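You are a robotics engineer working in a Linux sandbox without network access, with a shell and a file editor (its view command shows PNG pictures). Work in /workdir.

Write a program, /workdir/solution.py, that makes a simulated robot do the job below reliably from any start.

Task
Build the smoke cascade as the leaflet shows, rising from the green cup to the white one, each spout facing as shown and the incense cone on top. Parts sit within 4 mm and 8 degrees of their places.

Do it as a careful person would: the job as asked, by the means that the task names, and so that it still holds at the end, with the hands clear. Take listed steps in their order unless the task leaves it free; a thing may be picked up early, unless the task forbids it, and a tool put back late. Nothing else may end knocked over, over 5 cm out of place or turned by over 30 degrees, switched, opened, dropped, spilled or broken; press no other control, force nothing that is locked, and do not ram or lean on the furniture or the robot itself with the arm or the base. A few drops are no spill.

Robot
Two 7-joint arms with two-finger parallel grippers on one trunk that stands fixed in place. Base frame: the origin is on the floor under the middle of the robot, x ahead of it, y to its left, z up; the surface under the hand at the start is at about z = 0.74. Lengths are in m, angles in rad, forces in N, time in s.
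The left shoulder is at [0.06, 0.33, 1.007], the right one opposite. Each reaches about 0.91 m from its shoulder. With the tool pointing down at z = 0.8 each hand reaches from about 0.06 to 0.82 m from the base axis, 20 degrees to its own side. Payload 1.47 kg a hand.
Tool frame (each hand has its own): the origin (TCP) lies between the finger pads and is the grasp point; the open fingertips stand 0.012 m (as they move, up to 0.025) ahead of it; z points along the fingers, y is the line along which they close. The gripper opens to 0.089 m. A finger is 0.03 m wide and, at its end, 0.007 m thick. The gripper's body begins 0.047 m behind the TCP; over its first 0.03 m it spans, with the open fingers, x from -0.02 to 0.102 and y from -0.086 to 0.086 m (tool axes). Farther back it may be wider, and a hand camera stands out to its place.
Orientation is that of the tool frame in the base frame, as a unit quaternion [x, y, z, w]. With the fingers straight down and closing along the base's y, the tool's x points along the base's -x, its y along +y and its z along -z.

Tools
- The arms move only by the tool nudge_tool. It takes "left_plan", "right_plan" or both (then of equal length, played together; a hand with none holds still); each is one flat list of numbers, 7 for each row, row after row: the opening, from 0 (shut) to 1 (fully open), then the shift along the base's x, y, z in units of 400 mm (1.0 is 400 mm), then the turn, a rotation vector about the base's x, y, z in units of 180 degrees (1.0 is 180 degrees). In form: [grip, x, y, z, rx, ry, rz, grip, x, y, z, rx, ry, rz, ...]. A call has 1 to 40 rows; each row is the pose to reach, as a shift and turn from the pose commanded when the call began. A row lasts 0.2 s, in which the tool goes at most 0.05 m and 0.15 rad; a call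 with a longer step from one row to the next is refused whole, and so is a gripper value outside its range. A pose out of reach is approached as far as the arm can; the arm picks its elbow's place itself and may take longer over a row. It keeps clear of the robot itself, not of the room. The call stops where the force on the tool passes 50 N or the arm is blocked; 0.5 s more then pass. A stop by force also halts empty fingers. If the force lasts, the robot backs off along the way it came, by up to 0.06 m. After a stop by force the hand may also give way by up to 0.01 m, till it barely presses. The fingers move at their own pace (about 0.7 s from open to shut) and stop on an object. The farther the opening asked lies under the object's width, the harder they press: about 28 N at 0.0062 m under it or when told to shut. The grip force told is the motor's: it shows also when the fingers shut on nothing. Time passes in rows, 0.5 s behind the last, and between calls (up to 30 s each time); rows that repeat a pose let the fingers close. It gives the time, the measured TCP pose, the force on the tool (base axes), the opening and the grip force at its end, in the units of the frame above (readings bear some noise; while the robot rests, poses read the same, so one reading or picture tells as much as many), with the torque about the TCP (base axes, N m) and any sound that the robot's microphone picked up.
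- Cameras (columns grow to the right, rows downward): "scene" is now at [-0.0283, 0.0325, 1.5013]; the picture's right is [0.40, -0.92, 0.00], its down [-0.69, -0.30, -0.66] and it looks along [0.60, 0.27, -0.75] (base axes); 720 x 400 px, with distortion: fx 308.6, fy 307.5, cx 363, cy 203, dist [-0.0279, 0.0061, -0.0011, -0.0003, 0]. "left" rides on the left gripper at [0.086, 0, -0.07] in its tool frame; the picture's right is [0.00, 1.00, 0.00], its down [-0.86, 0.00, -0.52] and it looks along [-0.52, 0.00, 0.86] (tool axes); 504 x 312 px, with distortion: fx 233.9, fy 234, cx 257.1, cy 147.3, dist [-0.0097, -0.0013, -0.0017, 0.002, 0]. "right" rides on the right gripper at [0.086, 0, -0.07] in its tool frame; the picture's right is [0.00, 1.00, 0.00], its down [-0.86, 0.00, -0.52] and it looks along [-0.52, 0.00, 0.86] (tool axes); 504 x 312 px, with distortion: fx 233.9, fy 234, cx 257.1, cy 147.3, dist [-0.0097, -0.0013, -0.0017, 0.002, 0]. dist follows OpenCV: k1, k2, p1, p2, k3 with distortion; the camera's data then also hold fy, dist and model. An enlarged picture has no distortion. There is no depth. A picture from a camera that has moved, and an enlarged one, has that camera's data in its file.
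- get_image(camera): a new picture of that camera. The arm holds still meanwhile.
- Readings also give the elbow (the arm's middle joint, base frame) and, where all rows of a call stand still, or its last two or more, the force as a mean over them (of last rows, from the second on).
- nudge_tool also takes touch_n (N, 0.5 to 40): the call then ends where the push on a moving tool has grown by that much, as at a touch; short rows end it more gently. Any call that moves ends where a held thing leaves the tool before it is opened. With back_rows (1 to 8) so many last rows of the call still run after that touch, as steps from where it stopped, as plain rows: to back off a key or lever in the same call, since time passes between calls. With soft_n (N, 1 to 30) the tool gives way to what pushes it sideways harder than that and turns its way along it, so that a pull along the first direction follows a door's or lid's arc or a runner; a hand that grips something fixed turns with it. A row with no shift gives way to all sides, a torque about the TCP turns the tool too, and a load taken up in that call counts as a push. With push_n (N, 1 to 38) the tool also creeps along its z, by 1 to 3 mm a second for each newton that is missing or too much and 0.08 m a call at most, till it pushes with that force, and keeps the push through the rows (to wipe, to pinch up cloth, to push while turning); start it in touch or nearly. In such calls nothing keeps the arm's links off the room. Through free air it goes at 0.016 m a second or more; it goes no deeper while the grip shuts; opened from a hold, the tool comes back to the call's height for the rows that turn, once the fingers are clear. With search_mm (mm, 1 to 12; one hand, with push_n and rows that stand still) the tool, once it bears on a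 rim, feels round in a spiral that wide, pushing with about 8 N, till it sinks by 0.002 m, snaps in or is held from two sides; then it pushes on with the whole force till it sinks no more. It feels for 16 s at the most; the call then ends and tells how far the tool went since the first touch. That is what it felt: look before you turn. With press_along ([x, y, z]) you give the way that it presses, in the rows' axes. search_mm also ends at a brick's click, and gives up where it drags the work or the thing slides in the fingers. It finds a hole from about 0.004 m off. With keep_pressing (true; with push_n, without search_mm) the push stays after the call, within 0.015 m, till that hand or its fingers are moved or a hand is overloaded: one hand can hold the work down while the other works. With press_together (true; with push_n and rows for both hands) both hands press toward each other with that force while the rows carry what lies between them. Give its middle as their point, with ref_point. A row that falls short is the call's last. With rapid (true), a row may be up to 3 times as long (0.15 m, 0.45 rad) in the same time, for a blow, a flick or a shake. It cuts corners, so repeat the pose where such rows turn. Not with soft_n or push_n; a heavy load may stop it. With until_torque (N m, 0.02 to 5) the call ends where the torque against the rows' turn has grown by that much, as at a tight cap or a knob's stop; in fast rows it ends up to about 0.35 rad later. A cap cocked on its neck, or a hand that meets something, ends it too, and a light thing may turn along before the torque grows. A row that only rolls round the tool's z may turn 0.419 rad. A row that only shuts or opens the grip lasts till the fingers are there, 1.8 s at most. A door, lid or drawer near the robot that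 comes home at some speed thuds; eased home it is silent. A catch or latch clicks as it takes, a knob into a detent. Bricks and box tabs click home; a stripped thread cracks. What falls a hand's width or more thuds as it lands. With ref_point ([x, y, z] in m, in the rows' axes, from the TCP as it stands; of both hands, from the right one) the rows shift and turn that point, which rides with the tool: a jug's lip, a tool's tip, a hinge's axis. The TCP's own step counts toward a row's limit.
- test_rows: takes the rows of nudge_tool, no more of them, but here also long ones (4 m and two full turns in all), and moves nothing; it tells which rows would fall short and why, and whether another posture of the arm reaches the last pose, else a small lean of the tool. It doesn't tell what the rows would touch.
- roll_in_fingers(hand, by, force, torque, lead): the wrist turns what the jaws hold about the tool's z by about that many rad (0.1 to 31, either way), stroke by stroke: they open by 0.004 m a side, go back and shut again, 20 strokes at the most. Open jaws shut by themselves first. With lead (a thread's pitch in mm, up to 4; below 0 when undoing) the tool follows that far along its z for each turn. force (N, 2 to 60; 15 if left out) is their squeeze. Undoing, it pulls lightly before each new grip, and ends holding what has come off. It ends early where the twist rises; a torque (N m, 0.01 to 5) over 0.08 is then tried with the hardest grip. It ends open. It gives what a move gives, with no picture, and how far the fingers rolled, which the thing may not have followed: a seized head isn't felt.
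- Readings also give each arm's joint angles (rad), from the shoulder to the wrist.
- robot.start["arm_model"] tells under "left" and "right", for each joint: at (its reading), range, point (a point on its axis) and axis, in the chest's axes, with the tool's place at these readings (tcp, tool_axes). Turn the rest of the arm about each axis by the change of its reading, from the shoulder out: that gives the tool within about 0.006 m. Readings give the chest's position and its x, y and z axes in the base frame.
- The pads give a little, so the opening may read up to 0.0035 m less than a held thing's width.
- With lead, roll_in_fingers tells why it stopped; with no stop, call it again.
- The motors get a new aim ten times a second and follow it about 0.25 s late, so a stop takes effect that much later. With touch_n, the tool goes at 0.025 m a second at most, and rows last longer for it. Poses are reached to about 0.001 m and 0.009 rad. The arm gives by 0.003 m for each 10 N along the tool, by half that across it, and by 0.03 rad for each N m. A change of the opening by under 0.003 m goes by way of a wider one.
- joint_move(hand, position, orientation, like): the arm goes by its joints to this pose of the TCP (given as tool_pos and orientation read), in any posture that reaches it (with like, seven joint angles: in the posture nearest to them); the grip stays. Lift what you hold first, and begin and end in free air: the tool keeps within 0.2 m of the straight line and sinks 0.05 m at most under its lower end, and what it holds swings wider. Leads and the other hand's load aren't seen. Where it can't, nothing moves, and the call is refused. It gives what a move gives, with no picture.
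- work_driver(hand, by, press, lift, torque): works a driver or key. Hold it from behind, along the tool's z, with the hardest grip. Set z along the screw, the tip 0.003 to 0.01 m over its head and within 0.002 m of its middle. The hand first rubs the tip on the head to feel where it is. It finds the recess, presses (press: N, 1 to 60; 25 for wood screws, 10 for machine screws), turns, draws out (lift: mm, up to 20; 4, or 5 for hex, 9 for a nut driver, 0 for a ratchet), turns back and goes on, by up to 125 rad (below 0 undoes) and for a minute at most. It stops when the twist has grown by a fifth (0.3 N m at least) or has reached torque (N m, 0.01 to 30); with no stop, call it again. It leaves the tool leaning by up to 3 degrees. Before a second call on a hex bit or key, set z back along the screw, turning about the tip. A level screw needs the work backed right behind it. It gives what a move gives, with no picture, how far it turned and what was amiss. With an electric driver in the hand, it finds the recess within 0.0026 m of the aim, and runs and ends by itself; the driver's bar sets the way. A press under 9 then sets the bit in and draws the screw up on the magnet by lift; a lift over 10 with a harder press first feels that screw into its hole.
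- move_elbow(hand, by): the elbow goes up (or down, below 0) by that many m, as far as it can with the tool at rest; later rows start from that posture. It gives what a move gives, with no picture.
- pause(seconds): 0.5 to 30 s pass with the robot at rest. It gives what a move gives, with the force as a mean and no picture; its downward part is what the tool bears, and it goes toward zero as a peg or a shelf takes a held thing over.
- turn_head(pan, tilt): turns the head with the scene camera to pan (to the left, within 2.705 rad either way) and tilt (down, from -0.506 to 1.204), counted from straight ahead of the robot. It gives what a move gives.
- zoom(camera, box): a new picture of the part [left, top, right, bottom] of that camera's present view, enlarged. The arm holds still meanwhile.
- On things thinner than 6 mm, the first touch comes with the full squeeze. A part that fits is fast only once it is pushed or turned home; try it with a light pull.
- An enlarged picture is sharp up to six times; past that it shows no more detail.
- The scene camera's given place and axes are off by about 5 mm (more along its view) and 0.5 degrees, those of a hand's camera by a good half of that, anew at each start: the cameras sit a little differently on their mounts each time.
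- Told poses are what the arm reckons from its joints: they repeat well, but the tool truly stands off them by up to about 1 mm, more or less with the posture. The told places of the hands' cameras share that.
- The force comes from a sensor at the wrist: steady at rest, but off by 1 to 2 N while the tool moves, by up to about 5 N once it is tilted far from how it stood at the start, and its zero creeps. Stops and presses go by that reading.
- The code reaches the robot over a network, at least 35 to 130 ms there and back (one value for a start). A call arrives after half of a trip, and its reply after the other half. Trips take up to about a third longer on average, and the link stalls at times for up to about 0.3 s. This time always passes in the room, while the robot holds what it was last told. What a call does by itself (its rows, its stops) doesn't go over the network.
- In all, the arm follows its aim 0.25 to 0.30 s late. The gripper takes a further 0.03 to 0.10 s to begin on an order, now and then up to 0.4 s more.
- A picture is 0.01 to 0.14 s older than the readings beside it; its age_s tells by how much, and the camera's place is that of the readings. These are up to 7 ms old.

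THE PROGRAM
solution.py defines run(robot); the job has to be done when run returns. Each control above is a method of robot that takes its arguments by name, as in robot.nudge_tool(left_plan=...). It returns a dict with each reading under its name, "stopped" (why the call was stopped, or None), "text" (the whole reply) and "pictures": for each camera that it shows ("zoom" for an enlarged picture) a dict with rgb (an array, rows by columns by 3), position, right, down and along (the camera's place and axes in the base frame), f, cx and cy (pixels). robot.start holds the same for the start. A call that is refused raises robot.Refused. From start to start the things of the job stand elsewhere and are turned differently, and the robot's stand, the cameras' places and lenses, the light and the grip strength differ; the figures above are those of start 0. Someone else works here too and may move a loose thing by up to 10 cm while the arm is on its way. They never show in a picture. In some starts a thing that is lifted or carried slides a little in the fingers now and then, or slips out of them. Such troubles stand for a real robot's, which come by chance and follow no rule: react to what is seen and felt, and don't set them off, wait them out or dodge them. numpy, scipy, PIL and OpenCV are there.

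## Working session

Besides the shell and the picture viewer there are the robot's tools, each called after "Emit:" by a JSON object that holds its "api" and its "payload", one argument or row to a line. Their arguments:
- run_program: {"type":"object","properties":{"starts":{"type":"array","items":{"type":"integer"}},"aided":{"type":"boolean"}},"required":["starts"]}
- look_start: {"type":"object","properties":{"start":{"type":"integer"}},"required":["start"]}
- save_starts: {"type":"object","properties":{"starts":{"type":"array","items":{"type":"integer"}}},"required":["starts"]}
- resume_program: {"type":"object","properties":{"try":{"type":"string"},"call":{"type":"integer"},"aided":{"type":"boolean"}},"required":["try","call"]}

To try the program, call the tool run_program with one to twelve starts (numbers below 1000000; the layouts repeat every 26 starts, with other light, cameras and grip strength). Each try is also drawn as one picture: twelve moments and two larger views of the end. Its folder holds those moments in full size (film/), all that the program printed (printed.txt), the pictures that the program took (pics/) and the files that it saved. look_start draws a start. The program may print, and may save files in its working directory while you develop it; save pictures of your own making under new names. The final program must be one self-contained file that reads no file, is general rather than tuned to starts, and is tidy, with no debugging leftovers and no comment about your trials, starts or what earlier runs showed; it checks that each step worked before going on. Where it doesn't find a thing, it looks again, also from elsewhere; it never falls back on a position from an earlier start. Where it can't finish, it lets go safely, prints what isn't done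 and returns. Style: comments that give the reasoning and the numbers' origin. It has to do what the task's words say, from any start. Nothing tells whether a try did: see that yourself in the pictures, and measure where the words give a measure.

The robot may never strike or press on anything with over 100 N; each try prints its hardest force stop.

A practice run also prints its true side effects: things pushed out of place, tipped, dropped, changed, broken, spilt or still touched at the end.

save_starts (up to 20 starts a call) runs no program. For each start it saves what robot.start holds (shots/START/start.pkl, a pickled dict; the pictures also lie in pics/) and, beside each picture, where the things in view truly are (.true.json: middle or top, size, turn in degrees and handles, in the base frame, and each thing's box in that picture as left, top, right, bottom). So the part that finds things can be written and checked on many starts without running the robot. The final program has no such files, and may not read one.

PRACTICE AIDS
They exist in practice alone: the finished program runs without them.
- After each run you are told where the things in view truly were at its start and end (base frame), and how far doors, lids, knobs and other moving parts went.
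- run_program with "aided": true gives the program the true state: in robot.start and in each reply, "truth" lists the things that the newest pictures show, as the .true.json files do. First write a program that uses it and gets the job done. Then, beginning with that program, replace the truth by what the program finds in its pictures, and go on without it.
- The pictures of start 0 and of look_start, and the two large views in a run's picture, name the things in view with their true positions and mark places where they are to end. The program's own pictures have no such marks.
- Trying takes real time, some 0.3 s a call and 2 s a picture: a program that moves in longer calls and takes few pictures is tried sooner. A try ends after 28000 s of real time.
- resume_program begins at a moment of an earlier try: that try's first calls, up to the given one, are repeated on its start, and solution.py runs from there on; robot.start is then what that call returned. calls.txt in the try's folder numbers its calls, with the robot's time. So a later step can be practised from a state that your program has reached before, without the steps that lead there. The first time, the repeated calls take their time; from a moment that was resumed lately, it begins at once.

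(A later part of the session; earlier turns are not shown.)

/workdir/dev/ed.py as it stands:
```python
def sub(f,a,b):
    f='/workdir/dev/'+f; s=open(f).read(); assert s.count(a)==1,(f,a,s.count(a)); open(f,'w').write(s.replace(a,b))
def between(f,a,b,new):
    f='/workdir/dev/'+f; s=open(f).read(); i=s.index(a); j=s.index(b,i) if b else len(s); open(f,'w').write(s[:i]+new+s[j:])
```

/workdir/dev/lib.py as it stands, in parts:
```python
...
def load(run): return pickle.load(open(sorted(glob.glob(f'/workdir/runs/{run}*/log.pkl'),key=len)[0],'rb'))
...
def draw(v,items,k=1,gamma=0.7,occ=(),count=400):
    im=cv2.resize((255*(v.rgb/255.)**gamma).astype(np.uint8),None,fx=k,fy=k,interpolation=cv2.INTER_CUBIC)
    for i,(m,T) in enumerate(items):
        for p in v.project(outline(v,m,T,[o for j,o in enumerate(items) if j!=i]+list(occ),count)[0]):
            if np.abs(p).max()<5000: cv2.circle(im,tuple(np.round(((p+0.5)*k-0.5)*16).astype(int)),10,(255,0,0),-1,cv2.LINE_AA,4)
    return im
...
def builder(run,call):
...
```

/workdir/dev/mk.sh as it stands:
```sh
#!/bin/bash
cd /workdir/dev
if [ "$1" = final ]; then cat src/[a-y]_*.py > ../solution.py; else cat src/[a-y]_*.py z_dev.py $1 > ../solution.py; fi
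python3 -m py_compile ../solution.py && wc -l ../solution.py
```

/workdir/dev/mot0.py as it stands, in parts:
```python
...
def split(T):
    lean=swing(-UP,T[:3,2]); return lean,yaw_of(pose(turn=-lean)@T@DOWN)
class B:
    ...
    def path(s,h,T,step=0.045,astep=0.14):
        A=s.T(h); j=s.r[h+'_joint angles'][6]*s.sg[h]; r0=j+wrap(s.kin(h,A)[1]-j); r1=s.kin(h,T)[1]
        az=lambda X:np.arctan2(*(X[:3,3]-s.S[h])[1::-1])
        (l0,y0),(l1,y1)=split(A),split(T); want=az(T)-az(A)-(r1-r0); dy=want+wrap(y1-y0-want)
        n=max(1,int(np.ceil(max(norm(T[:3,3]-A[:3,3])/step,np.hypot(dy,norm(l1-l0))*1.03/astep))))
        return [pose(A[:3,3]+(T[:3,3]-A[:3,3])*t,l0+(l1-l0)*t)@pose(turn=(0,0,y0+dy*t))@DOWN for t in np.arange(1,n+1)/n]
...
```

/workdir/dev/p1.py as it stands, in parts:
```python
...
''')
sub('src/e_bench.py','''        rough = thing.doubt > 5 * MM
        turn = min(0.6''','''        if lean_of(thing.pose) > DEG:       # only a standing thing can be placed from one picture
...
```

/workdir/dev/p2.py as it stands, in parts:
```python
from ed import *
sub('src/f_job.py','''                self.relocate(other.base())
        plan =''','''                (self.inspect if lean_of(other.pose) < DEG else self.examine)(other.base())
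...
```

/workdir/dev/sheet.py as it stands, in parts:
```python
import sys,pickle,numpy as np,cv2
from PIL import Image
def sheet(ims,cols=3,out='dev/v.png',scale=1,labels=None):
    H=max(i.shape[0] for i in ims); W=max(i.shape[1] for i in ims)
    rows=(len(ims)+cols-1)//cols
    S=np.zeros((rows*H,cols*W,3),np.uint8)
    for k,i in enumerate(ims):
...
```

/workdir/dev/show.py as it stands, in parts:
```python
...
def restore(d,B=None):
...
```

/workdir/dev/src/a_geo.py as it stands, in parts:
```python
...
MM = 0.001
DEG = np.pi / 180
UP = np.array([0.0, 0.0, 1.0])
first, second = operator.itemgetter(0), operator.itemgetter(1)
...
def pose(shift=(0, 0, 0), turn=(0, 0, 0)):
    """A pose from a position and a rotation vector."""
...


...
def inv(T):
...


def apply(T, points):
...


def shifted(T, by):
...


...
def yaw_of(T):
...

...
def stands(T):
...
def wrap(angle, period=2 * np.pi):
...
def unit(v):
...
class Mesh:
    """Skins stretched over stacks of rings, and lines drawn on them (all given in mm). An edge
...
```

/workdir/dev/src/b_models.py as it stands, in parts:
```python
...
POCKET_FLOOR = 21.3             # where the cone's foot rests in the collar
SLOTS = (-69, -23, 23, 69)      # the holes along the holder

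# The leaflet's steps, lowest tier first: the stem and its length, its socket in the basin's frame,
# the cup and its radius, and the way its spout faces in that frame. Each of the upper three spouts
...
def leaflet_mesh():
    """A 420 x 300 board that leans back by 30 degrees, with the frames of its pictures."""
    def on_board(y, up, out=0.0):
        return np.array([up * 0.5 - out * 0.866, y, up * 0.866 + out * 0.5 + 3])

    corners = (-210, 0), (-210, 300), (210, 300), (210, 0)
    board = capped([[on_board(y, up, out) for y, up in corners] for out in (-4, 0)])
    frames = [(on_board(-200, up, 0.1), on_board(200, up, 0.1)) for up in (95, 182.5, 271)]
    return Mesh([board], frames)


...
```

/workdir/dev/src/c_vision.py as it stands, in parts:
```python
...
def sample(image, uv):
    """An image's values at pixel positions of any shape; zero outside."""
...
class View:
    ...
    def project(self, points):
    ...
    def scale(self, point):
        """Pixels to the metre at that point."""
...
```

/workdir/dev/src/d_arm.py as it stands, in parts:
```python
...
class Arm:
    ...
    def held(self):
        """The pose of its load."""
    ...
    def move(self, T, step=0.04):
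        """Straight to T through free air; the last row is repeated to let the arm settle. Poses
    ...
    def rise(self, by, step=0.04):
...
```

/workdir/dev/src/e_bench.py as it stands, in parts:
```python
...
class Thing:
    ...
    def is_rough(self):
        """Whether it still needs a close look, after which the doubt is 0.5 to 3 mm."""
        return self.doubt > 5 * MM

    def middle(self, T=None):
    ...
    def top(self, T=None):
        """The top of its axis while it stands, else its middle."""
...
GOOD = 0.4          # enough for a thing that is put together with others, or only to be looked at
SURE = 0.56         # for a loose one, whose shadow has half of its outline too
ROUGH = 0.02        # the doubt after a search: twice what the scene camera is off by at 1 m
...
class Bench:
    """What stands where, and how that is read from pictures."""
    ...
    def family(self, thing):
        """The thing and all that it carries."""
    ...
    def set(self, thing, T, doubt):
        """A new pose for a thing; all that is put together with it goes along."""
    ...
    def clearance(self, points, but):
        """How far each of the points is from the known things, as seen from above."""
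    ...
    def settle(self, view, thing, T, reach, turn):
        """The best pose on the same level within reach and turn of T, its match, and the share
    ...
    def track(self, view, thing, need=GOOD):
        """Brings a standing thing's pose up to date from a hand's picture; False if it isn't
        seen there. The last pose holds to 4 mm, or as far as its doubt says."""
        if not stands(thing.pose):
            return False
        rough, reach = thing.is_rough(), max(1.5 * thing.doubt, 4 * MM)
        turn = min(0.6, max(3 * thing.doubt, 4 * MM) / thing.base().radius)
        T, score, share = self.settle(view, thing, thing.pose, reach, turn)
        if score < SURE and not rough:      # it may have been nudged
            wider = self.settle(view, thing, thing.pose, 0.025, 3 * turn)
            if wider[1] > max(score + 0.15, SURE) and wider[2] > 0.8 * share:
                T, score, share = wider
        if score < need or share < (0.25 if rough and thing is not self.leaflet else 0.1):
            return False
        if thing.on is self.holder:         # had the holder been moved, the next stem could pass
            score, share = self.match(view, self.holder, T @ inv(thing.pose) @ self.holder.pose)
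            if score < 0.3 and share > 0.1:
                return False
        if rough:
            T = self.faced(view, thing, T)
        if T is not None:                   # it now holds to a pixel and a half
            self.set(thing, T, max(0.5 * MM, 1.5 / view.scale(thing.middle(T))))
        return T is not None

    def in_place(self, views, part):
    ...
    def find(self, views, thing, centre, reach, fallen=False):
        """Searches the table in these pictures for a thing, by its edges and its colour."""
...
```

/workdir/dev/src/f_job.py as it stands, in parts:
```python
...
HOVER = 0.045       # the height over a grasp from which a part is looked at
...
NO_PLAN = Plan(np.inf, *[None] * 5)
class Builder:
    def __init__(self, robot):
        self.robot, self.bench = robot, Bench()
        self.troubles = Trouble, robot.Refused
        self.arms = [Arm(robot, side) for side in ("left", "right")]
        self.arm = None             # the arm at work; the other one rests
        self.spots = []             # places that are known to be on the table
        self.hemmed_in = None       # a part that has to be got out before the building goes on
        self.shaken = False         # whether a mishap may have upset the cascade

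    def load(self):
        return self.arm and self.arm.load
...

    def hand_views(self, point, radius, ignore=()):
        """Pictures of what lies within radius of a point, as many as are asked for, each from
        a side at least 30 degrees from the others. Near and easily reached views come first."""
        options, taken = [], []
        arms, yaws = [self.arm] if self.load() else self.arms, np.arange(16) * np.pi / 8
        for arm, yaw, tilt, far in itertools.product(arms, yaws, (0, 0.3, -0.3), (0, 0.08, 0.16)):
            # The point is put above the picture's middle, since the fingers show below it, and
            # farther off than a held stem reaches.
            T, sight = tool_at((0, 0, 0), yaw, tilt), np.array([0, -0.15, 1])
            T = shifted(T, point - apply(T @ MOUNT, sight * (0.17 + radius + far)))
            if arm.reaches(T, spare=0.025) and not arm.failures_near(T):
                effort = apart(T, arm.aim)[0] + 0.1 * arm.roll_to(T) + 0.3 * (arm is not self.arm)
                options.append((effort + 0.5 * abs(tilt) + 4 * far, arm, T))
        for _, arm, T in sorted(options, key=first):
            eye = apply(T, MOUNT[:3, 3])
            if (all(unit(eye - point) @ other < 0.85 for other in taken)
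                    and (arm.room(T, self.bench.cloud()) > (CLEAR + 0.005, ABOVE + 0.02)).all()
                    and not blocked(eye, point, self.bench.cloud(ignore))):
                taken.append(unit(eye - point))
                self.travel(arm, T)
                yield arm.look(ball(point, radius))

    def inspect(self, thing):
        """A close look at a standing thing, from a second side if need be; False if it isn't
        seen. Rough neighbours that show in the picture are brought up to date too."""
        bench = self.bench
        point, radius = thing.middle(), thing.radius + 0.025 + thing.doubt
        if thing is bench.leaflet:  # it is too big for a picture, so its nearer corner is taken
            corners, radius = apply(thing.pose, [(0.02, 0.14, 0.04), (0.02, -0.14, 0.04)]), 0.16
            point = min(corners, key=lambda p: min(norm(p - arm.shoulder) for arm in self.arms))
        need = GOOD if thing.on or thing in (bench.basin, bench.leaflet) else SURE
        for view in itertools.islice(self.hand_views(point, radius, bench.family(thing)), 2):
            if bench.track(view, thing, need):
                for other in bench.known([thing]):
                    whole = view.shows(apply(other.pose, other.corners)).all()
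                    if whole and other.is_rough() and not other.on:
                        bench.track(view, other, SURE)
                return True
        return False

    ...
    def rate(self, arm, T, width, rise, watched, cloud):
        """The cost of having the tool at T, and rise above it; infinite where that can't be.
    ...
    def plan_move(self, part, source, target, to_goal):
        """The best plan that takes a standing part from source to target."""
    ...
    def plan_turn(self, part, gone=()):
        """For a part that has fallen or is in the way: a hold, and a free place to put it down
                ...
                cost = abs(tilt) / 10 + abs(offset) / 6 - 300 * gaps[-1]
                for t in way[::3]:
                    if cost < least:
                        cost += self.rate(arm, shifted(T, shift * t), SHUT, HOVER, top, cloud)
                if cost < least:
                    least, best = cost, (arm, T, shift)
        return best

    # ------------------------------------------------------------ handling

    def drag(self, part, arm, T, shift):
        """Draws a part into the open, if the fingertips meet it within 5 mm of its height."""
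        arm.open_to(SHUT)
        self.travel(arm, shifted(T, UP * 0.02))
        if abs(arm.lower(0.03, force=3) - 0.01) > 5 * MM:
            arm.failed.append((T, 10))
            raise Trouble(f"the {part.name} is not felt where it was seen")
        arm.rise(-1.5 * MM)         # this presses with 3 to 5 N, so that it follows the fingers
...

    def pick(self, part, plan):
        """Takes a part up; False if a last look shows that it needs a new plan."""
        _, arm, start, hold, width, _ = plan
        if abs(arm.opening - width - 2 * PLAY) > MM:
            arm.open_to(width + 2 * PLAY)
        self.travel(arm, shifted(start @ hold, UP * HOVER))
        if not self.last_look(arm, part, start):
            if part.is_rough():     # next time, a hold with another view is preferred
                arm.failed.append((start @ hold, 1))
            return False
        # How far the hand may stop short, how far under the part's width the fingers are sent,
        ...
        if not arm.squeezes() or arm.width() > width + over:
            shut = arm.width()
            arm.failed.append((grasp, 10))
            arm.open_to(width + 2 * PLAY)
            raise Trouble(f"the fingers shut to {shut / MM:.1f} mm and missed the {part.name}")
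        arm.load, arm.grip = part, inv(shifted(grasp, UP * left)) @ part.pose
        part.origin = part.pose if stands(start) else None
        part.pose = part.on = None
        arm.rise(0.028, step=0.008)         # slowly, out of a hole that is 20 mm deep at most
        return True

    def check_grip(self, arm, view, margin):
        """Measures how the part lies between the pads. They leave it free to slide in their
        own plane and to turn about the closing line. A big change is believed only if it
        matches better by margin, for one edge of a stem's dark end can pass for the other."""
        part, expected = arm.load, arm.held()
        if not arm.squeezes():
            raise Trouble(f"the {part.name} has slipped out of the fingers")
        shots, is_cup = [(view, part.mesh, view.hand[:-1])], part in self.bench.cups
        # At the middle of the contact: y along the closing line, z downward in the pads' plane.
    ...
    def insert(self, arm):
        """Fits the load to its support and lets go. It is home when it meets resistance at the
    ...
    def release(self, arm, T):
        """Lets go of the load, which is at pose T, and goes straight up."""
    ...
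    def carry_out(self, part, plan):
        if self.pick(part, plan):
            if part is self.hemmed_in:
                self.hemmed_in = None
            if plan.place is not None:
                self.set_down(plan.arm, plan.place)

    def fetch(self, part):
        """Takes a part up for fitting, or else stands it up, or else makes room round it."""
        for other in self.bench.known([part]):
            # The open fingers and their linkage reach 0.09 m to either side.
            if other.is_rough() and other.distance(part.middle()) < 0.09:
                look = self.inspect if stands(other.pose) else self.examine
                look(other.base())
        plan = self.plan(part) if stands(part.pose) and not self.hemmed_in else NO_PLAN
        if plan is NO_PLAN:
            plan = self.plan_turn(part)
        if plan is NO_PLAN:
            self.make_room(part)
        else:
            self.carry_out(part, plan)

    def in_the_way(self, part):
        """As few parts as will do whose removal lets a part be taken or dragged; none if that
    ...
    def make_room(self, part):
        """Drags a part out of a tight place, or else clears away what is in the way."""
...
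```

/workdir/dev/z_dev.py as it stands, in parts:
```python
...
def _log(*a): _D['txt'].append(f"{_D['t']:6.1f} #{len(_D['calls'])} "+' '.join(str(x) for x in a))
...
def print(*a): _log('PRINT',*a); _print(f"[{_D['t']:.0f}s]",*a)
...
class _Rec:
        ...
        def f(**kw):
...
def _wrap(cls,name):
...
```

```bash
cd /workdir/dev; cat ../runs/04[34]_*/dev.txt | grep -E "PLAN (short|long)[a-z]* stem" | grep -oE " c[0-9.]+" | tr -d ' c' | sort -n | tail -8 | tr '\n' ' '; echo
cat > q12.py <<'EOF'
from lib import *
import multiprocessing as mp
def one(f):
    L=pickle.load(open(f,'rb')); tr=[x for d in L['vis'] for x in d['truth'] if x['name']=='leaflet']; st=L['states']
    if not tr or not st: return None
    P,d=st[min(st)]['things']['leaflet'][:2]
    if P is None: return None
    t=Bench().leaflet; c=apply(inv(P),tr[0]['centre'])-t.corners.mean(0)
    return (*c[:2]*1000,wrap(tr[0]['yaw']*DEG+np.pi/2-yaw_of(P))/DEG,d*1000,f.split('/')[3],tr[0]['size'])
fs=[f for f in sorted(glob.glob('/workdir/runs/0[2-4]*/log.pkl')) if int(f.split('/')[3][:3])>=28 and f.split('/')[3][:3] not in('043','044')]
R=[r for r in mp.Pool(4).map(one,fs) if r]; A=np.array([r[:4] for r in R]); print(len(R),R[0][5])
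print('mean',A.mean(0),'sd',A.std(0),'min',A.min(0),'max',A.max(0)); print([(r[4],np.round(r[:4],1)) for r in R if '96' in r[4] or '44' in r[4][3:]])
EOF
python3 q12.py
```

```text
3.1 3.4 3.4 3.6 3.6 3.9 3.9 4.5 
40 [0.42, 0.193, 0.265]
mean [23.94 -3.39 -0.34  1.5 ] sd [14.32 10.89  1.13  2.97] min [ 15.56 -57.9   -4.14   0.7 ] max [73.79  8.27  0.6  20.  ]
[('032_start44', array([19.2,  0.5, -0.5,  0.9])), ('046_start96', array([17.3,  4.2, -0.3,  0.9]))]
```

```bash
cd /workdir/dev; sed -i '$d' q12.py; cat >> q12.py <<'EOF'
for r in R:
    if abs(r[1])>5 or abs(r[0]-19.5)>5: print(r[4],np.round(r[:4],1))
print(np.percentile(abs(A[:,1]),[50,75,90]))
EOF
python3 q12.py; grep -h "leaflet" ../runs/04[34]_*/dev.txt | grep track | awk '{print $6,$7,$8,$9,$10,$11}' | sort | awk '{printf "%s | ", $0} END {print ""}' | cut -c1-1500
```

```text
40 [0.42, 0.193, 0.265]
029_start4 [18.2  5.8 -0.6  1. ]
030_start19 [ 26.7 -57.9  -0.2  20. ]
031_start10 [21.4 -9.3 -0.1  0.9]
031_start16 [ 21.3 -19.7  -0.1   0.9]
035_start33 [21.2  8.3  0.6  1.1]
035_start42 [ 73.8 -17.6  -4.1   1. ]
038_start42 [ 73.8 -17.6  -4.1   1. ]
040_start42 [ 73.8 -17.6  -4.1   1. ]
041_start33 [21.2  8.3  0.6  1.1]
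042_start52 [20.8  7.7  0.5  1.1]
042_start54 [17.6 -7.8  0.3  1. ]
042_start55 [21.1 -9.  -1.   1.1]
[ 1.55  7.7  17.58]
False m0.25 sh0.29 d[-14.6 -23.6] 0.3 | False m0.30 sh0.15 d[-12.5 -7.5] 5.8 | True m0.43 sh0.15 d[-1.8 7.4] 0.5 | True m0.49 sh0.26 d[-34. -32.8] 2.4 | True m0.60 sh0.16 d[13.4 -4.8] 0.0 | True m0.66 sh0.18 d[-5.9 -3.6] -0.5 | True m0.67 sh0.32 d[ 4.1 -15.6] | True m0.71 sh0.32 d[-5.8 0.6] 1.2 | True m0.72 sh0.15 d[-0.1 -1.2] 0.2 | True m0.74 sh0.17 d[-5.9 -8.8] 0.3 | True m0.74 sh0.31 d[ 4.9 -9.8] | True m0.74 sh0.38 d[ 6.4 -24.3] | True m0.75 sh0.17 d[-9.8 -7.1] -0.9 | True m0.75 sh0.17 d[10.6 -3.4] -1.0 | True m0.75 sh0.29 d[ 28. -17.6] | True m0.76 sh0.19 d[-15.3 2.1] 0.1 | True m0.77 sh0.14 d[3.6 3.7] 0.2 | True m0.77 sh0.16 d[5.2 0. ] | True m0.78 sh0.19 d[-4.6 2.5] -0.7 | True m0.79 sh0.17 d[4.5 4.8] -0.0 | True m0.79 sh0.18 d[-2.8 6.3] 0.1 | True m0.80 sh0.20 d[-0.6 9.7] -0.0 | True m0.81 sh0.17 d[-17.9 -14. ] | True m0.81 sh0.18 d[ 4.7 -8.9] | True m0.85 sh0.50 d[ 9.9 -0.9] | True m0.87 sh0.31 d[-21.3 -14.3] -0.1 | 
```

```bash
cd /workdir/dev; cat > q13.py <<'EOF'
from show import *
ims=[];lab=[]
for run in ['031_start16','035_start42','030_start19','042_start55','046_start96']:
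    V=load(run)['vis']
    for kind in('find','track'):
        d=[d for d in V if d['name']=='leaflet' and d['kind']==kind][-1]
        B,N,v=restore(d); ims.append(cv2.resize(draw(v,[(B.leaflet.mesh,d['out'])],1.0,0.9,count=300),(420,250),interpolation=cv2.INTER_AREA)); lab.append(run+' '+kind)
sheet(ims,4,'/workdir/dev/v.png',labels=lab)
EOF
python3 q13.py
```

```text
(no output)
```

View /workdir/dev/v.png

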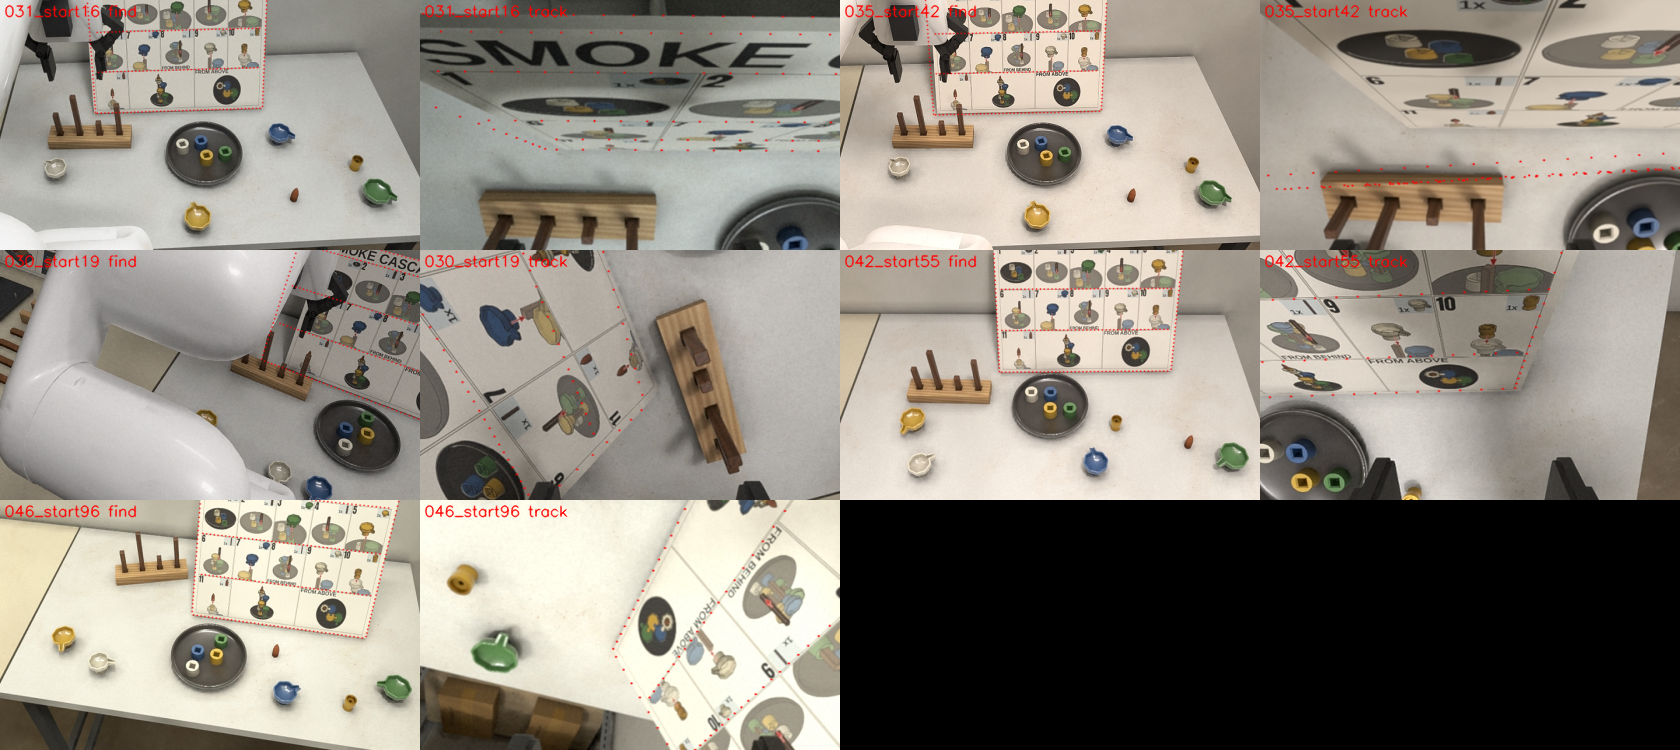

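```bash
cd /workdir/dev; cat > q14.py <<'EOF'
from show import *
ims=[]
for run,kind in [('046_start96','find'),('042_start55','find')]:
    V=load(run)['vis']; d=[d for d in V if d['name']=='leaflet' and d['kind']==kind][-1]; B,N,v=restore(d)
    ys=np.arange(225,-225,-0.6); us=np.arange(315,-15,-0.6); U,Y=np.meshgrid(us,ys,indexing='ij')
    P=np.stack([U*0.5,Y,U*0.866+3],-1)*MM; im=sample(v.rgb,v.project(apply(d['out'],P))).astype(np.uint8).copy()
    g=cv2.GaussianBlur(im.mean(2),(0,0),0.8)
    from scipy.signal import find_peaks
    for lo,hi in((15,85),(100,175),(190,260)):
        p=np.percentile(g[(us>lo)&(us<hi)],85,axis=0); k,_=find_peaks(-p,prominence=8,width=(0,8)); print(run,lo,hi,ys[k].round(1))
    p=np.percentile(g[:,abs(ys)<190],85,axis=1); k,_=find_peaks(-p,prominence=8,width=(0,10)); print('rows',us[k].round(1))
    ims.append(im)
sheet(ims,2,'/workdir/dev/v.png',labels=['96','55'])
EOF
python3 q14.py
```

```text
046_start96 15 85 [ 200.4  120.6  -40.2 -105.6 -111.  -129.6 -200.4]
046_start96 100 175 [ 200.4  121.2   40.8  -39.6 -120.  -200.4]
046_start96 190 260 [ 200.4  121.2   40.8  -39.6 -120.  -199.8]
rows [268.8 181.8  94.2   6.6  -1.8]
042_start55 15 85 [ 200.4  120.6  -39.6 -111.6 -135.6 -201. ]
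042_start55 100 175 [ 201.   121.2   41.4  -39.6 -120.  -200.4]
042_start55 190 260 [ 201.   121.8   41.4  -39.  -120.  -200.4]
rows [204.6 182.4  94.2   6.6]
```

View /workdir/dev/v.png

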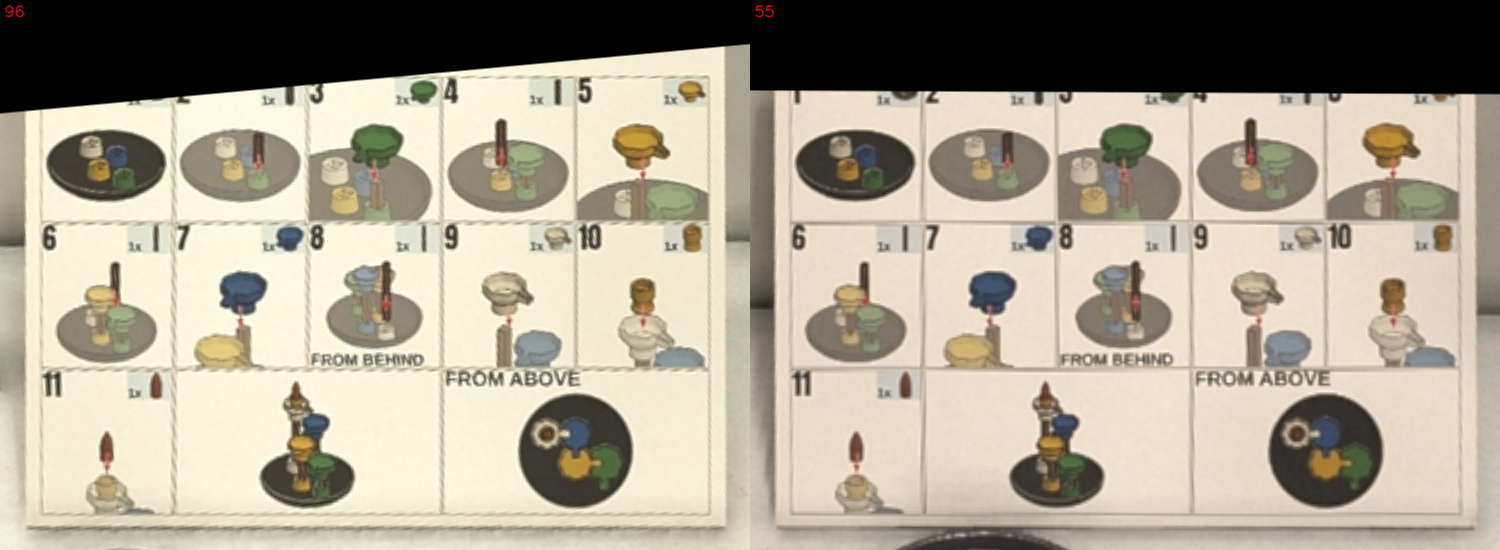

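```bash
cd /workdir/dev; cp -r src src_bak_0830; cat > /tmp/p3.py <<'EOF'
import sys; sys.path.insert(0,'/workdir/dev')
from ed import *
sub('src/b_models.py','''    frames = [(on_board(-200, up, 0.1), on_board(200, up, 0.1)) for up in (95, 182.5, 271)]
    return Mesh([board], frames)
''','''    frames = [((-200, up), (200, up)) for up in (7, 94.5, 182, 270)]
    frames += [((y, 94.5 if y in (-120, 40) else 7), (y, 270)) for y in range(-200, 201, 80)]
    return Mesh([board], [on_board(y, up, 0.1) for line in frames for y, up in line])
''')
EOF
python3 /tmp/p3.py; cat > q15.py <<'EOF'
from show import *
import multiprocessing as mp
def err(t,P,tr):
    c=apply(inv(P),tr['centre'])-t.corners.mean(0)
    return np.array([c[0]*1000-19,c[1]*1000,wrap(tr['yaw']*DEG+np.pi/2-yaw_of(P))/DEG])
def tr_of(f):
    V=pickle.load(open(f,'rb'))['vis']; tr=[x for d in V for x in d['truth'] if x['name']=='leaflet']
    return int(f.split('/')[3].split('start')[1])%26, tr and tr[0], [d for d in V if d['name']=='leaflet'], f.split('/')[3]
def one(a):
    ds,tr,run=a; fs=[d for d in ds if d['kind']=='find']; ts=[d for d in ds if d['kind']=='track']
    B,N,v=restore(fs[-1]); t=B.leaflet; t.pose=None
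    ok=B.find([v],t,*fs[-1]['extra']); old=fs[-1]['out']
    s=f"{run} head old {err(t,old,tr).round(0) if old is not None else None} new {err(t,t.pose,tr).round(0) if ok else None}"
    if not ok: return 99,s
    P=t.pose; e=err(t,P,tr); h=abs(e[:2]).max()
    for d in ts[:2]:
        B,N,v=restore(d,B); t.pose,t.doubt=P,ROUGH; face=unit(v.eye-apply(P,(0.02,0,0.04))*[1,1,1])@(P[:3,:3]@[-0.866,0,0.5])
        q=apply(inv(P),v.eye); face=unit(q-[0.02,0.14*np.sign(q[1]),0.04])@[-0.866,0,0.5]
        r=B.track(v,t); s+=f" | face{face:.2f} {r} old {err(t,d['out'],tr).round(0)} new {err(t,t.pose,tr).round(0)}"
        if r: break
    return max(abs(err(t,t.pose,tr)[:2]).max(),h-12),s
fs=[f for f in sorted(glob.glob('/workdir/runs/0[2-4]*/log.pkl')) if int(f.split('/')[3][:3])>=24 and 'start' in f.split('/')[3]]
try: D=pickle.load(open('/tmp/q15.pkl','rb'))
except Exception: D=mp.Pool(4).map(tr_of,fs); pickle.dump(D,open('/tmp/q15.pkl','wb'))
TR={k:t for k,t,_,_ in D if t}; seen={}
for k,_,ds,run in D:
    if k in TR and any(d['kind']=='find' for d in ds): seen[run.split('start')[1]]=(ds,TR[k],run)
print(len(TR),'layouts',len(seen),'starts')
R=mp.Pool(4).map(one,list(seen.values())); print(np.percentile([r[0] for r in R],[50,75,90,100]))
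for e,s in sorted(R)[::-1][:12]: print(s)
EOF
time python3 q15.py
```

```text
22 layouts 54 starts
[ 1.91  2.74  6.94 55.9 ]
044_start94 head old [14.  7.  0.] new [14.  6.  1.] | face0.14 True old [61.  0. -2.] new [56. -2. -3.]
035_start42 head old [18. -6.  0.] new [16. -3.  1.] | face0.13 False old [ 55. -18.  -4.] new [16. -3.  1.]
043_start76 head old [ 26. -11.  -0.] new [21. -9. -0.] | face0.91 True old [-3.  7.  0.] new [-2.  0.  0.]
042_start55 head old [ 7.  6. -0.] new [ 9.  7. -1.] | face0.41 False old [ 2. -9. -1.] new [ 9.  7. -1.]
026_start71 head old [-14.   1.  -0.] new [-14.  -0.  -0.] | face0.13 True old [  4. -27.  -6.] new [-4. -8. -7.]
024_start49 head old [-19.  10.   0.] new [-19.   5.  -0.] | face0.90 True old [-1. -3.  0.] new [-1. -1.  0.]
027_start62 head old [ 3.  3. -1.] new [ 3.  3. -1.] | face0.14 False old [ 21. -27.  -1.] new [ 3.  3. -1.] | face0.60 True old [ 1.  2. -1.] new [-7.  2.  2.]
031_start16 head old [-9. -2. -0.] new [ 5. -6. -0.] | face0.09 False old [  2. -20.  -0.] new [ 5. -6. -0.]
043_start73 head old [ 3. -5. -0.] new [ 5. -4. -0.] | face0.11 False old [30. -1. -0.] new [ 5. -4. -0.] | face0.61 False old [-1. -3. -1.] new [ 5. -4. -0.]
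034_start36 head old [-5. -8. -0.] new [-6. -9. -0.] | face0.47 True old [  3. -52.  -5.] new [-5.  1.  2.]
046_start96 head old [ 2. -2. -1.] new [ 2. -2. -1.] | face0.74 True old [-2.  4. -0.] new [-2.  4. -0.]
034_start47 head old [-11.  14.  -1.] new [-3.  8.  3.] | face0.13 True old [ 3. -2. -0.] new [ 3.  1. -0.]
real	1m17.760s
user	2m30.678s
sys	0m2.288s
```

```bash
cd /workdir/dev; cat > q16.py <<'EOF'
exec(open('q15.py').read().split("def one")[0])
def one(a):
    ds,tr,run=a; out=[]
    for d in [d for d in ds if d['kind']=='track'][:2]:
        B,N,v=restore(d); t=B.leaflet; P=t.pose
        q=apply(inv(P),v.eye); face=unit(q-[0.02,0.14*np.sign(q[1]),0.04])@[-0.866,0,0.5]
        T,sc,sh=B.settle(v,t,P,0.03,min(0.6,0.06/t.radius)); out.append((face,sc,sh,*err(t,T,tr),run))
    return out
D=pickle.load(open('/tmp/q15.pkl','rb')); TR={k:t for k,t,_,_ in D if t}; seen={}
for k,_,ds,run in D:
    if k in TR: seen[run.split('start')[1]]=(ds,TR[k],run)
R=sorted(sum(mp.Pool(4).map(one,list(seen.values())),[])); A=np.array([r[:6] for r in R])
print(np.histogram(A[:,0],np.arange(0,1.05,0.1))[0])
for r in R:
    if r[0]>0.3 and (r[1]<0.5 or max(abs(r[3]),abs(r[4]))>3.5): print(np.round(r[:6],2),r[6])
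G=A[A[:,0]>0.5]; print(len(G),np.percentile(G[:,1],[0,10,50]),np.percentile(abs(G[:,3:5]).max(1),[50,90,100]))
EOF
python3 q16.py
```

```text
[ 0  9  0  1 26  3  4  6  8  1]
[  0.47   0.38   0.16 -10.08   2.91   3.48] 034_start36
[ 0.59  0.65  0.18 -5.09 -3.17 -1.82] 033_start45
[ 0.62  0.2   0.18 25.98 10.58 12.25] 043_start73
22 [0.2  0.64 0.75] [ 1.6   2.91 25.98]
```

```bash
cd /workdir/dev; cat > /tmp/p4.py <<'EOF'
import sys; sys.path.insert(0,'/workdir/dev')
from ed import *
sub('src/e_bench.py','''        if T is not None:                   # it now holds to a pixel and a half
            self.set(thing, T, max(0.5 * MM, 1.5 / view.scale(thing.middle(T))))
''','''        if T is not None:                   # it now holds to a pixel and a half
            least = 4 * MM if thing is self.leaflet else 0.5 * MM   # of that, only a corner shows
            self.set(thing, T, max(least, 1.5 / view.scale(thing.middle(T))))
''')
sub('src/e_bench.py','the doubt is 0.5 to 3 mm','the doubt is 0.5 to 4 mm')
sub('src/f_job.py','''    def hand_views(self, point, radius, ignore=()):
        """Pictures of what lies within radius of a point, as many as are asked for, each from
        a side at least 30 degrees from the others. Near and easily reached views come first."""
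''','''    def hand_views(self, point, radius, ignore=(), face=UP):
        """Pictures of what lies within radius of a point, as many as are asked for, each from
        a side at least 30 degrees from the others and at most 70 from the direction face.
        Near and easily reached views come first."""
''')
sub('src/f_job.py','''            if (all(unit(eye - point) @ other < 0.85 for other in taken)
''','''            side = unit(eye - point)
            if (side @ face > 0.35 and all(side @ other < 0.85 for other in taken)
''')
sub('src/f_job.py','''                taken.append(unit(eye - point))
''','''                taken.append(side)
''')
sub('src/f_job.py','''        point, radius = thing.middle(), thing.radius + 0.025 + thing.doubt
''','''        point, radius, face = thing.middle(), thing.radius + 0.025 + thing.doubt, UP
''')
sub('src/f_job.py','''for arm in self.arms))
        need = GOOD if thing.on or thing in (bench.basin, bench.leaflet) else SURE
        for view in itertools.islice(self.hand_views(point, radius, bench.family(thing)), 2):
''','''for arm in self.arms))
            face = thing.pose[:3, :3] @ BOARD_FACE      # seen edge-on, it is just a line
        need = GOOD if thing.on or thing in (bench.basin, bench.leaflet) else SURE
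        for view in itertools.islice(self.hand_views(point, radius, bench.family(thing), face), 2):
''')
sub('src/b_models.py','''SLOTS = (-69, -23, 23, 69)      # the holes along the holder
''','''SLOTS = (-69, -23, 23, 69)      # the holes along the holder
BOARD_FACE = np.array([-0.866, 0, 0.5])     # the leaflet's board leans back by 30 degrees
''')
sub('src/b_models.py','''    """A 420 x 300 board that leans back by 30 degrees, with the frames of its pictures."""
    def on_board(y, up, out=0.0):
        return np.array([up * 0.5 - out * 0.866, y, up * 0.866 + out * 0.5 + 3])
''','''    """A 420 x 300 board with the frames of its pictures, which show better than its own edge."""
    def on_board(y, up, out):
        return (0, y, 3) + up * np.cross((0, 1, 0), BOARD_FACE) + out * BOARD_FACE
''')
# the tow
sub('src/f_job.py','''        self.shaken = False         # whether a mishap may have upset the cascade
''','''        self.shaken = False         # whether a mishap may have upset the cascade
        self.towed = False          # whether the holder has been drawn aside
''')
sub('src/f_job.py','''    # ------------------------------------------------------------ handling
''','''    def plan_tow(self, part, least):
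        """For a stem that can't be taken for under least where the holder stands: another stem,
        the plan to take that, and the shift along the holder that helps most. It is 3 of the
        5 cm that a thing may end out of place, so it is made only once."""
        bench, holder, best = self.bench, self.bench.holder, None
        others = [stem for stem in bench.stems if stem.on is holder and stem is not part]
        if part.on is not holder or self.towed or not others:
            return None
        plans = [(stem, self.plan_move(stem, stem.pose, stem.pose, False)) for stem in others]
        stem, plan = min(plans, key=lambda pair: pair[1].cost)
        if plan is NO_PLAN:
            return None
        here = holder.pose
        for shift in np.outer((0.03, -0.03), here[:3, 0]):
            bench.set(holder, shifted(here, shift), holder.doubt)
            room = bench.clearance(apply(holder.pose, holder.skin), bench.family(holder)).min()
            end, cloud = shifted(plan.start @ plan.hold, shift), bench.cloud([stem])
            cost = self.rate(plan.arm, end, plan.width, HOVER, stem.top(), cloud)
            cost += self.plan(part).cost
            if room > 5 * MM and cost < least:
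                least, best = cost, (stem, plan, shift)
        bench.set(holder, here, holder.doubt)
        return best

    # ------------------------------------------------------------ handling

    def tow(self, stem, plan, shift):
        """Draws the holder along the table by one of its stems."""
        arm, holder = plan.arm, self.bench.holder
        if self.grasp(stem, plan):
            self.towed = True
            self.bench.set(holder, shifted(holder.pose, shift), ROUGH)
            arm.move(shifted(arm.aim, shift), step=5 * MM)
            self.release(arm, arm.held())
            stem.on, stem.doubt = holder, ROUGH
''')
sub('src/f_job.py','''    def pick(self, part, plan):
        """Takes a part up; False if a last look shows that it needs a new plan."""
''','''    def grasp(self, part, plan):
        """Takes hold of a part; False if a last look shows that it needs a new plan."""
''')
s=open('/workdir/dev/src/f_job.py').read(); i=s.index('    def grasp('); j=s.index('    def check_grip(')
body=s[i:j]; head,rest=body.split('\n',1); import re
rest=re.sub(r'\bgrasp\b','tool',rest).replace('''        arm.rise(0.028, step=0.008)         # slowly, out of a hole that is 20 mm deep at most
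''','')
open('/workdir/dev/src/f_job.py','w').write(s[:i]+head+'\n'+rest+s[j:])
sub('src/f_job.py','''        if self.pick(part, plan):
''','''        if self.grasp(part, plan):
            plan.arm.rise(0.028, step=0.008)    # slowly, out of a hole that is 20 mm deep at most
''')
sub('src/f_job.py','''else NO_PLAN
        if plan is NO_PLAN:
            plan = self.plan_turn(part)
        if plan is NO_PLAN:
            self.make_room(part)
''','''else NO_PLAN
        tow = plan.cost > 10 and self.plan_tow(part, plan.cost)     # 10: as bad as a failed hold
        if plan is NO_PLAN and not tow:
            plan = self.plan_turn(part)
        if tow:
            self.tow(*tow)
        elif plan is NO_PLAN:
            self.make_room(part)
''')
EOF
python3 /tmp/p4.py; awk 'length>100' src/*.py; grep -n "pick" src/*.py z_dev.py x6.py x9.py; sed -n '/def grasp/,/def check_grip/p' src/f_job.py
cat >> z_dev.py <<'EOF'
@_wrap(Builder,'tow')
def _(f,s,p,plan,sh): _log('PLAN tow by',p.name,plan.arm.side,f'c{plan.cost:.1f}',sh*1000); return f(s,p,plan,sh)
EOF
cat > q17.py <<'EOF'
from lib import *
t=Bench().leaflet; print(t.corners[[0,-1]]*1000)
b,N=builder('046_start96',191); B=b.bench; B.leaflet.doubt=0.004; p=N['long stem']
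t0=time.time(); print(b.plan(p).cost); r=b.plan_tow(p,np.inf); print(r[0].name,r[1].cost,r[2],time.time()-t0)
B.set(B.holder,shifted(B.holder.pose,r[2]),MM); print(b.plan(p).cost)
b,N=builder('046_start96',35); B=b.bench; B.leaflet.doubt=0.004; print(b.plan(N['shortest stem']).cost)
EOF
python3 q17.py; ./mk.sh
```

```text
z_dev.py:4:import pickle,time,traceback
z_dev.py:106:        _log('real',round(time.time()-t0)); open('dev.txt','w').write('\n'.join(_D['txt'])+'\n'); pickle.dump({k:_D[k] for k in('calls','vis','states')},open('log.pkl','wb')); pickle.dump(_D['tape'],open('tape.pkl','wb'))
x9.py:5:    st=pickle.load(open(f'/workdir/runs/{RESUME[0]}/log.pkl','rb'))['states'][RESUME[1]]
    def grasp(self, part, plan):
        """Takes hold of a part; False if a last look shows that it needs a new plan."""
        _, arm, start, hold, width, _ = plan
        if abs(arm.opening - width - 2 * PLAY) > MM:
            arm.open_to(width + 2 * PLAY)
        self.travel(arm, shifted(start @ hold, UP * HOVER))
        if not self.last_look(arm, part, start):
            if part.is_rough():     # next time, a hold with another view is preferred
                arm.failed.append((start @ hold, 1))
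            return False
        # How far the hand may stop short, how far under the part's width the fingers are sent,
        # and how far over it they may stop.
        if stands(start):
            short, under, over = 1.5 * MM, SQUEEZE, 2.5 * MM
        else:       # the fingertips go down to the table, and the part may settle between them
            short, under, over = 4 * MM, 20 * MM, 6 * MM
        tool = part.pose @ hold
        arm.move(shifted(tool, UP * 0.025))
        left = arm.lower(0.025, force=4)    # twice what the force reading is off by in motion
        if left > short:
            arm.failed.append((tool, 10))
            raise Trouble(f"the hand met something on its way down to the {part.name}")
        arm.open_to(max(width - under, 0))
        if not arm.squeezes() or arm.width() > width + over:
            shut = arm.width()
            arm.failed.append((tool, 10))
            arm.open_to(width + 2 * PLAY)
            raise Trouble(f"the fingers shut to {shut / MM:.1f} mm and missed the {part.name}")
        arm.load, arm.grip = part, inv(shifted(tool, UP * left)) @ part.pose
        part.origin = part.pose if stands(start) else None
        part.pose = part.on = None
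        return True

    def check_grip(self, arm, view, margin):
[[   0.   -210.      1.  ]
 [ 153.46  210.    262.8 ]]
inf
longest stem 2.6194347919739336 [-0.01  0.03  0.  ] 3.026402711868286
3.217574702841456
5.149404466145079
2279 ../solution.py
```

```bash
cd /workdir/dev; cat > /tmp/p5.py <<'EOF'
import sys; sys.path.insert(0,'/workdir/dev')
from ed import *
between('src/f_job.py','        plan = self.plan(part) if stands(part.pose) and not self.hemmed_in','    def in_the_way','''        plan = NO_PLAN
        if stands(part.pose) and not self.hemmed_in:
            plan = self.plan(part)
            tow = plan.cost > 10 and self.plan_tow(part, plan.cost)     # as bad as a failed hold
            if tow:
                self.tow(*tow)
                return
        if plan is NO_PLAN:
            plan = self.plan_turn(part)
        if plan is NO_PLAN:
            self.make_room(part)
        else:
            self.carry_out(part, plan)

''')
EOF
python3 /tmp/p5.py; awk 'length>100' src/*.py; ./mk.sh
```

```text
2282 ../solution.py
```

Emit:
{"api": "run_program", "payload": {
  "starts": [96,44,70,18],
  "aided": true
}}

```text
start 96: the program ran to its end; ended at 523 s after 367 calls; force stops 0; side effects: none; picture: runs/047_start96/film.png
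truly, at the start (base frame, m): black basin middle [0.563, 0.091, 0.753], turned -6.0 degrees; shortest stem middle [0.81, 0.261, 0.773], turned -73.0 degrees; green spouted cup middle [0.539, -0.311, 0.756], turned 82.0 degrees; short stem middle [0.783, 0.349, 0.785], turned -73.0 degrees; yellow spouted cup middle [0.545, 0.43, 0.756], turned -169.0 degrees; long stem middle [0.823, 0.217, 0.797], turned -73.0 degrees; blue spouted cup middle [0.491, -0.088, 0.756], turned -57.0 degrees; longest stem middle [0.797, 0.305, 0.809], turned -73.0 degrees; white spouted cup middle [0.498, 0.322, 0.756], turned -78.0 degrees; brass cone collar middle [0.493, -0.22, 0.753], turned 153.0 degrees; incense cone middle [0.6, -0.059, 0.758], turned 154.0 degrees; leaflet middle [0.776, -0.059, 0.873], turned -91.0 degrees
truly, at the end (base frame, m): black basin middle [0.562, 0.091, 0.753], turned -6.0 degrees; shortest stem middle [0.604, 0.069, 0.773], turned -96.0 degrees; green spouted cup middle [0.604, 0.062, 0.803], turned -96.0 degrees; short stem middle [0.561, 0.074, 0.785], turned -96.0 degrees; yellow spouted cup middle [0.567, 0.073, 0.827], turned -6.0 degrees; long stem middle [0.565, 0.117, 0.797], turned 174.0 degrees; blue spouted cup middle [0.565, 0.111, 0.851], turned -96.0 degrees; longest stem middle [0.522, 0.122, 0.809], turned -96.0 degrees; white spouted cup middle [0.528, 0.121, 0.875], turned -6.0 degrees; brass cone collar middle [0.522, 0.121, 0.89], turned -175.0 degrees; incense cone middle [0.523, 0.121, 0.916], turned 172.0 degrees
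[408s] Trying again: the fingers shut to 18.8 mm and missed the collar.
[523s] The smoke cascade is built.

start 44: the program ran to its end; ended at 489 s after 356 calls; force stops 0; side effects: none; picture: runs/047_start44/film.png
truly, at the start (base frame, m): black basin middle [0.563, 0.091, 0.753], turned -6.0 degrees; shortest stem middle [0.81, 0.261, 0.773], turned -73.0 degrees; green spouted cup middle [0.539, -0.311, 0.756], turned 82.0 degrees; short stem middle [0.783, 0.349, 0.785], turned -73.0 degrees; yellow spouted cup middle [0.545, 0.43, 0.756], turned -169.0 degrees; long stem middle [0.823, 0.217, 0.797], turned -73.0 degrees; blue spouted cup middle [0.491, -0.088, 0.756], turned -57.0 degrees; longest stem middle [0.797, 0.305, 0.809], turned -73.0 degrees; white spouted cup middle [0.498, 0.322, 0.756], turned -78.0 degrees; brass cone collar middle [0.493, -0.22, 0.753], turned 153.0 degrees; incense cone middle [0.6, -0.059, 0.758], turned 154.0 degrees
truly, at the end (base frame, m): black basin middle [0.563, 0.091, 0.753], turned -6.0 degrees; shortest stem middle [0.605, 0.069, 0.773], turned -96.0 degrees; green spouted cup middle [0.604, 0.063, 0.803], turned -96.0 degrees; short stem middle [0.561, 0.074, 0.785], turned -96.0 degrees; yellow spouted cup middle [0.567, 0.073, 0.827], turned -6.0 degrees; long stem middle [0.566, 0.117, 0.797], turned 174.0 degrees; blue spouted cup middle [0.565, 0.111, 0.851], turned -97.0 degrees; longest stem middle [0.522, 0.122, 0.809], turned -97.0 degrees; white spouted cup middle [0.528, 0.121, 0.875], turned -6.0 degrees; brass cone collar middle [0.521, 0.121, 0.89], turned -167.0 degrees; incense cone middle [0.522, 0.121, 0.916], turned 171.0 degrees
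[489s] The smoke cascade is built.

start 70: the program ran to its end; ended at 586 s after 421 calls; force stops 0; side effects: none; picture: runs/047_start70/film.png
truly, at the start (base frame, m): black basin middle [0.563, 0.091, 0.753], turned -6.0 degrees; shortest stem middle [0.81, 0.261, 0.773], turned -73.0 degrees; green spouted cup middle [0.539, -0.311, 0.756], turned 82.0 degrees; short stem middle [0.783, 0.349, 0.785], turned -73.0 degrees; yellow spouted cup middle [0.545, 0.43, 0.756], turned -169.0 degrees; long stem middle [0.823, 0.217, 0.797], turned -73.0 degrees; blue spouted cup middle [0.491, -0.088, 0.756], turned -57.0 degrees; longest stem middle [0.797, 0.305, 0.809], turned -73.0 degrees; white spouted cup middle [0.498, 0.322, 0.756], turned -78.0 degrees; brass cone collar middle [0.493, -0.22, 0.753], turned 153.0 degrees; incense cone middle [0.6, -0.059, 0.758], turned 154.0 degrees
truly, at the end (base frame, m): black basin middle [0.562, 0.092, 0.753], turned -6.0 degrees; shortest stem middle [0.604, 0.069, 0.773], turned -96.0 degrees; green spouted cup middle [0.604, 0.063, 0.803], turned -96.0 degrees; short stem middle [0.56, 0.074, 0.785], turned -96.0 degrees; yellow spouted cup middle [0.567, 0.073, 0.827], turned -6.0 degrees; long stem middle [0.565, 0.117, 0.797], turned 174.0 degrees; blue spouted cup middle [0.564, 0.111, 0.851], turned -96.0 degrees; longest stem middle [0.521, 0.122, 0.809], turned -96.0 degrees; white spouted cup middle [0.527, 0.122, 0.875], turned -5.0 degrees; brass cone collar middle [0.521, 0.123, 0.89], turned -164.0 degrees; incense cone middle [0.522, 0.124, 0.916], turned 170.0 degrees
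[71s] Trying again: the shortest stem has slipped out of the fingers.
[586s] The smoke cascade is built.

start 18: the program ran to its end; ended at 692 s after 487 calls; force stops 0; side effects: none; picture: runs/047_start18/film.png
truly, at the start (base frame, m): black basin middle [0.563, 0.091, 0.753], turned -6.0 degrees; shortest stem middle [0.81, 0.261, 0.773], turned -73.0 degrees; green spouted cup middle [0.539, -0.311, 0.756], turned 82.0 degrees; short stem middle [0.783, 0.349, 0.785], turned -73.0 degrees; yellow spouted cup middle [0.545, 0.43, 0.756], turned -169.0 degrees; long stem middle [0.823, 0.217, 0.797], turned -73.0 degrees; blue spouted cup middle [0.491, -0.088, 0.756], turned -57.0 degrees; longest stem middle [0.797, 0.305, 0.809], turned -73.0 degrees; white spouted cup middle [0.498, 0.322, 0.756], turned -78.0 degrees; brass cone collar middle [0.493, -0.22, 0.753], turned 153.0 degrees; incense cone middle [0.6, -0.059, 0.758], turned 154.0 degrees
truly, at the end (base frame, m): black basin middle [0.563, 0.092, 0.753], turned -6.0 degrees; shortest stem middle [0.605, 0.069, 0.773], turned -96.0 degrees; green spouted cup middle [0.605, 0.063, 0.803], turned -96.0 degrees; short stem middle [0.561, 0.074, 0.785], turned -96.0 degrees; yellow spouted cup middle [0.568, 0.074, 0.827], turned -5.0 degrees; long stem middle [0.566, 0.117, 0.797], turned 174.0 degrees; blue spouted cup middle [0.565, 0.111, 0.851], turned -96.0 degrees; longest stem middle [0.522, 0.122, 0.809], turned -95.0 degrees; white spouted cup middle [0.528, 0.122, 0.875], turned -5.0 degrees; brass cone collar middle [0.522, 0.123, 0.89], turned -162.0 degrees; incense cone middle [0.523, 0.123, 0.916], turned 171.0 degrees
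[469s] Trying again: the white cup has slipped out of the fingers.
[692s] The smoke cascade is built.
```

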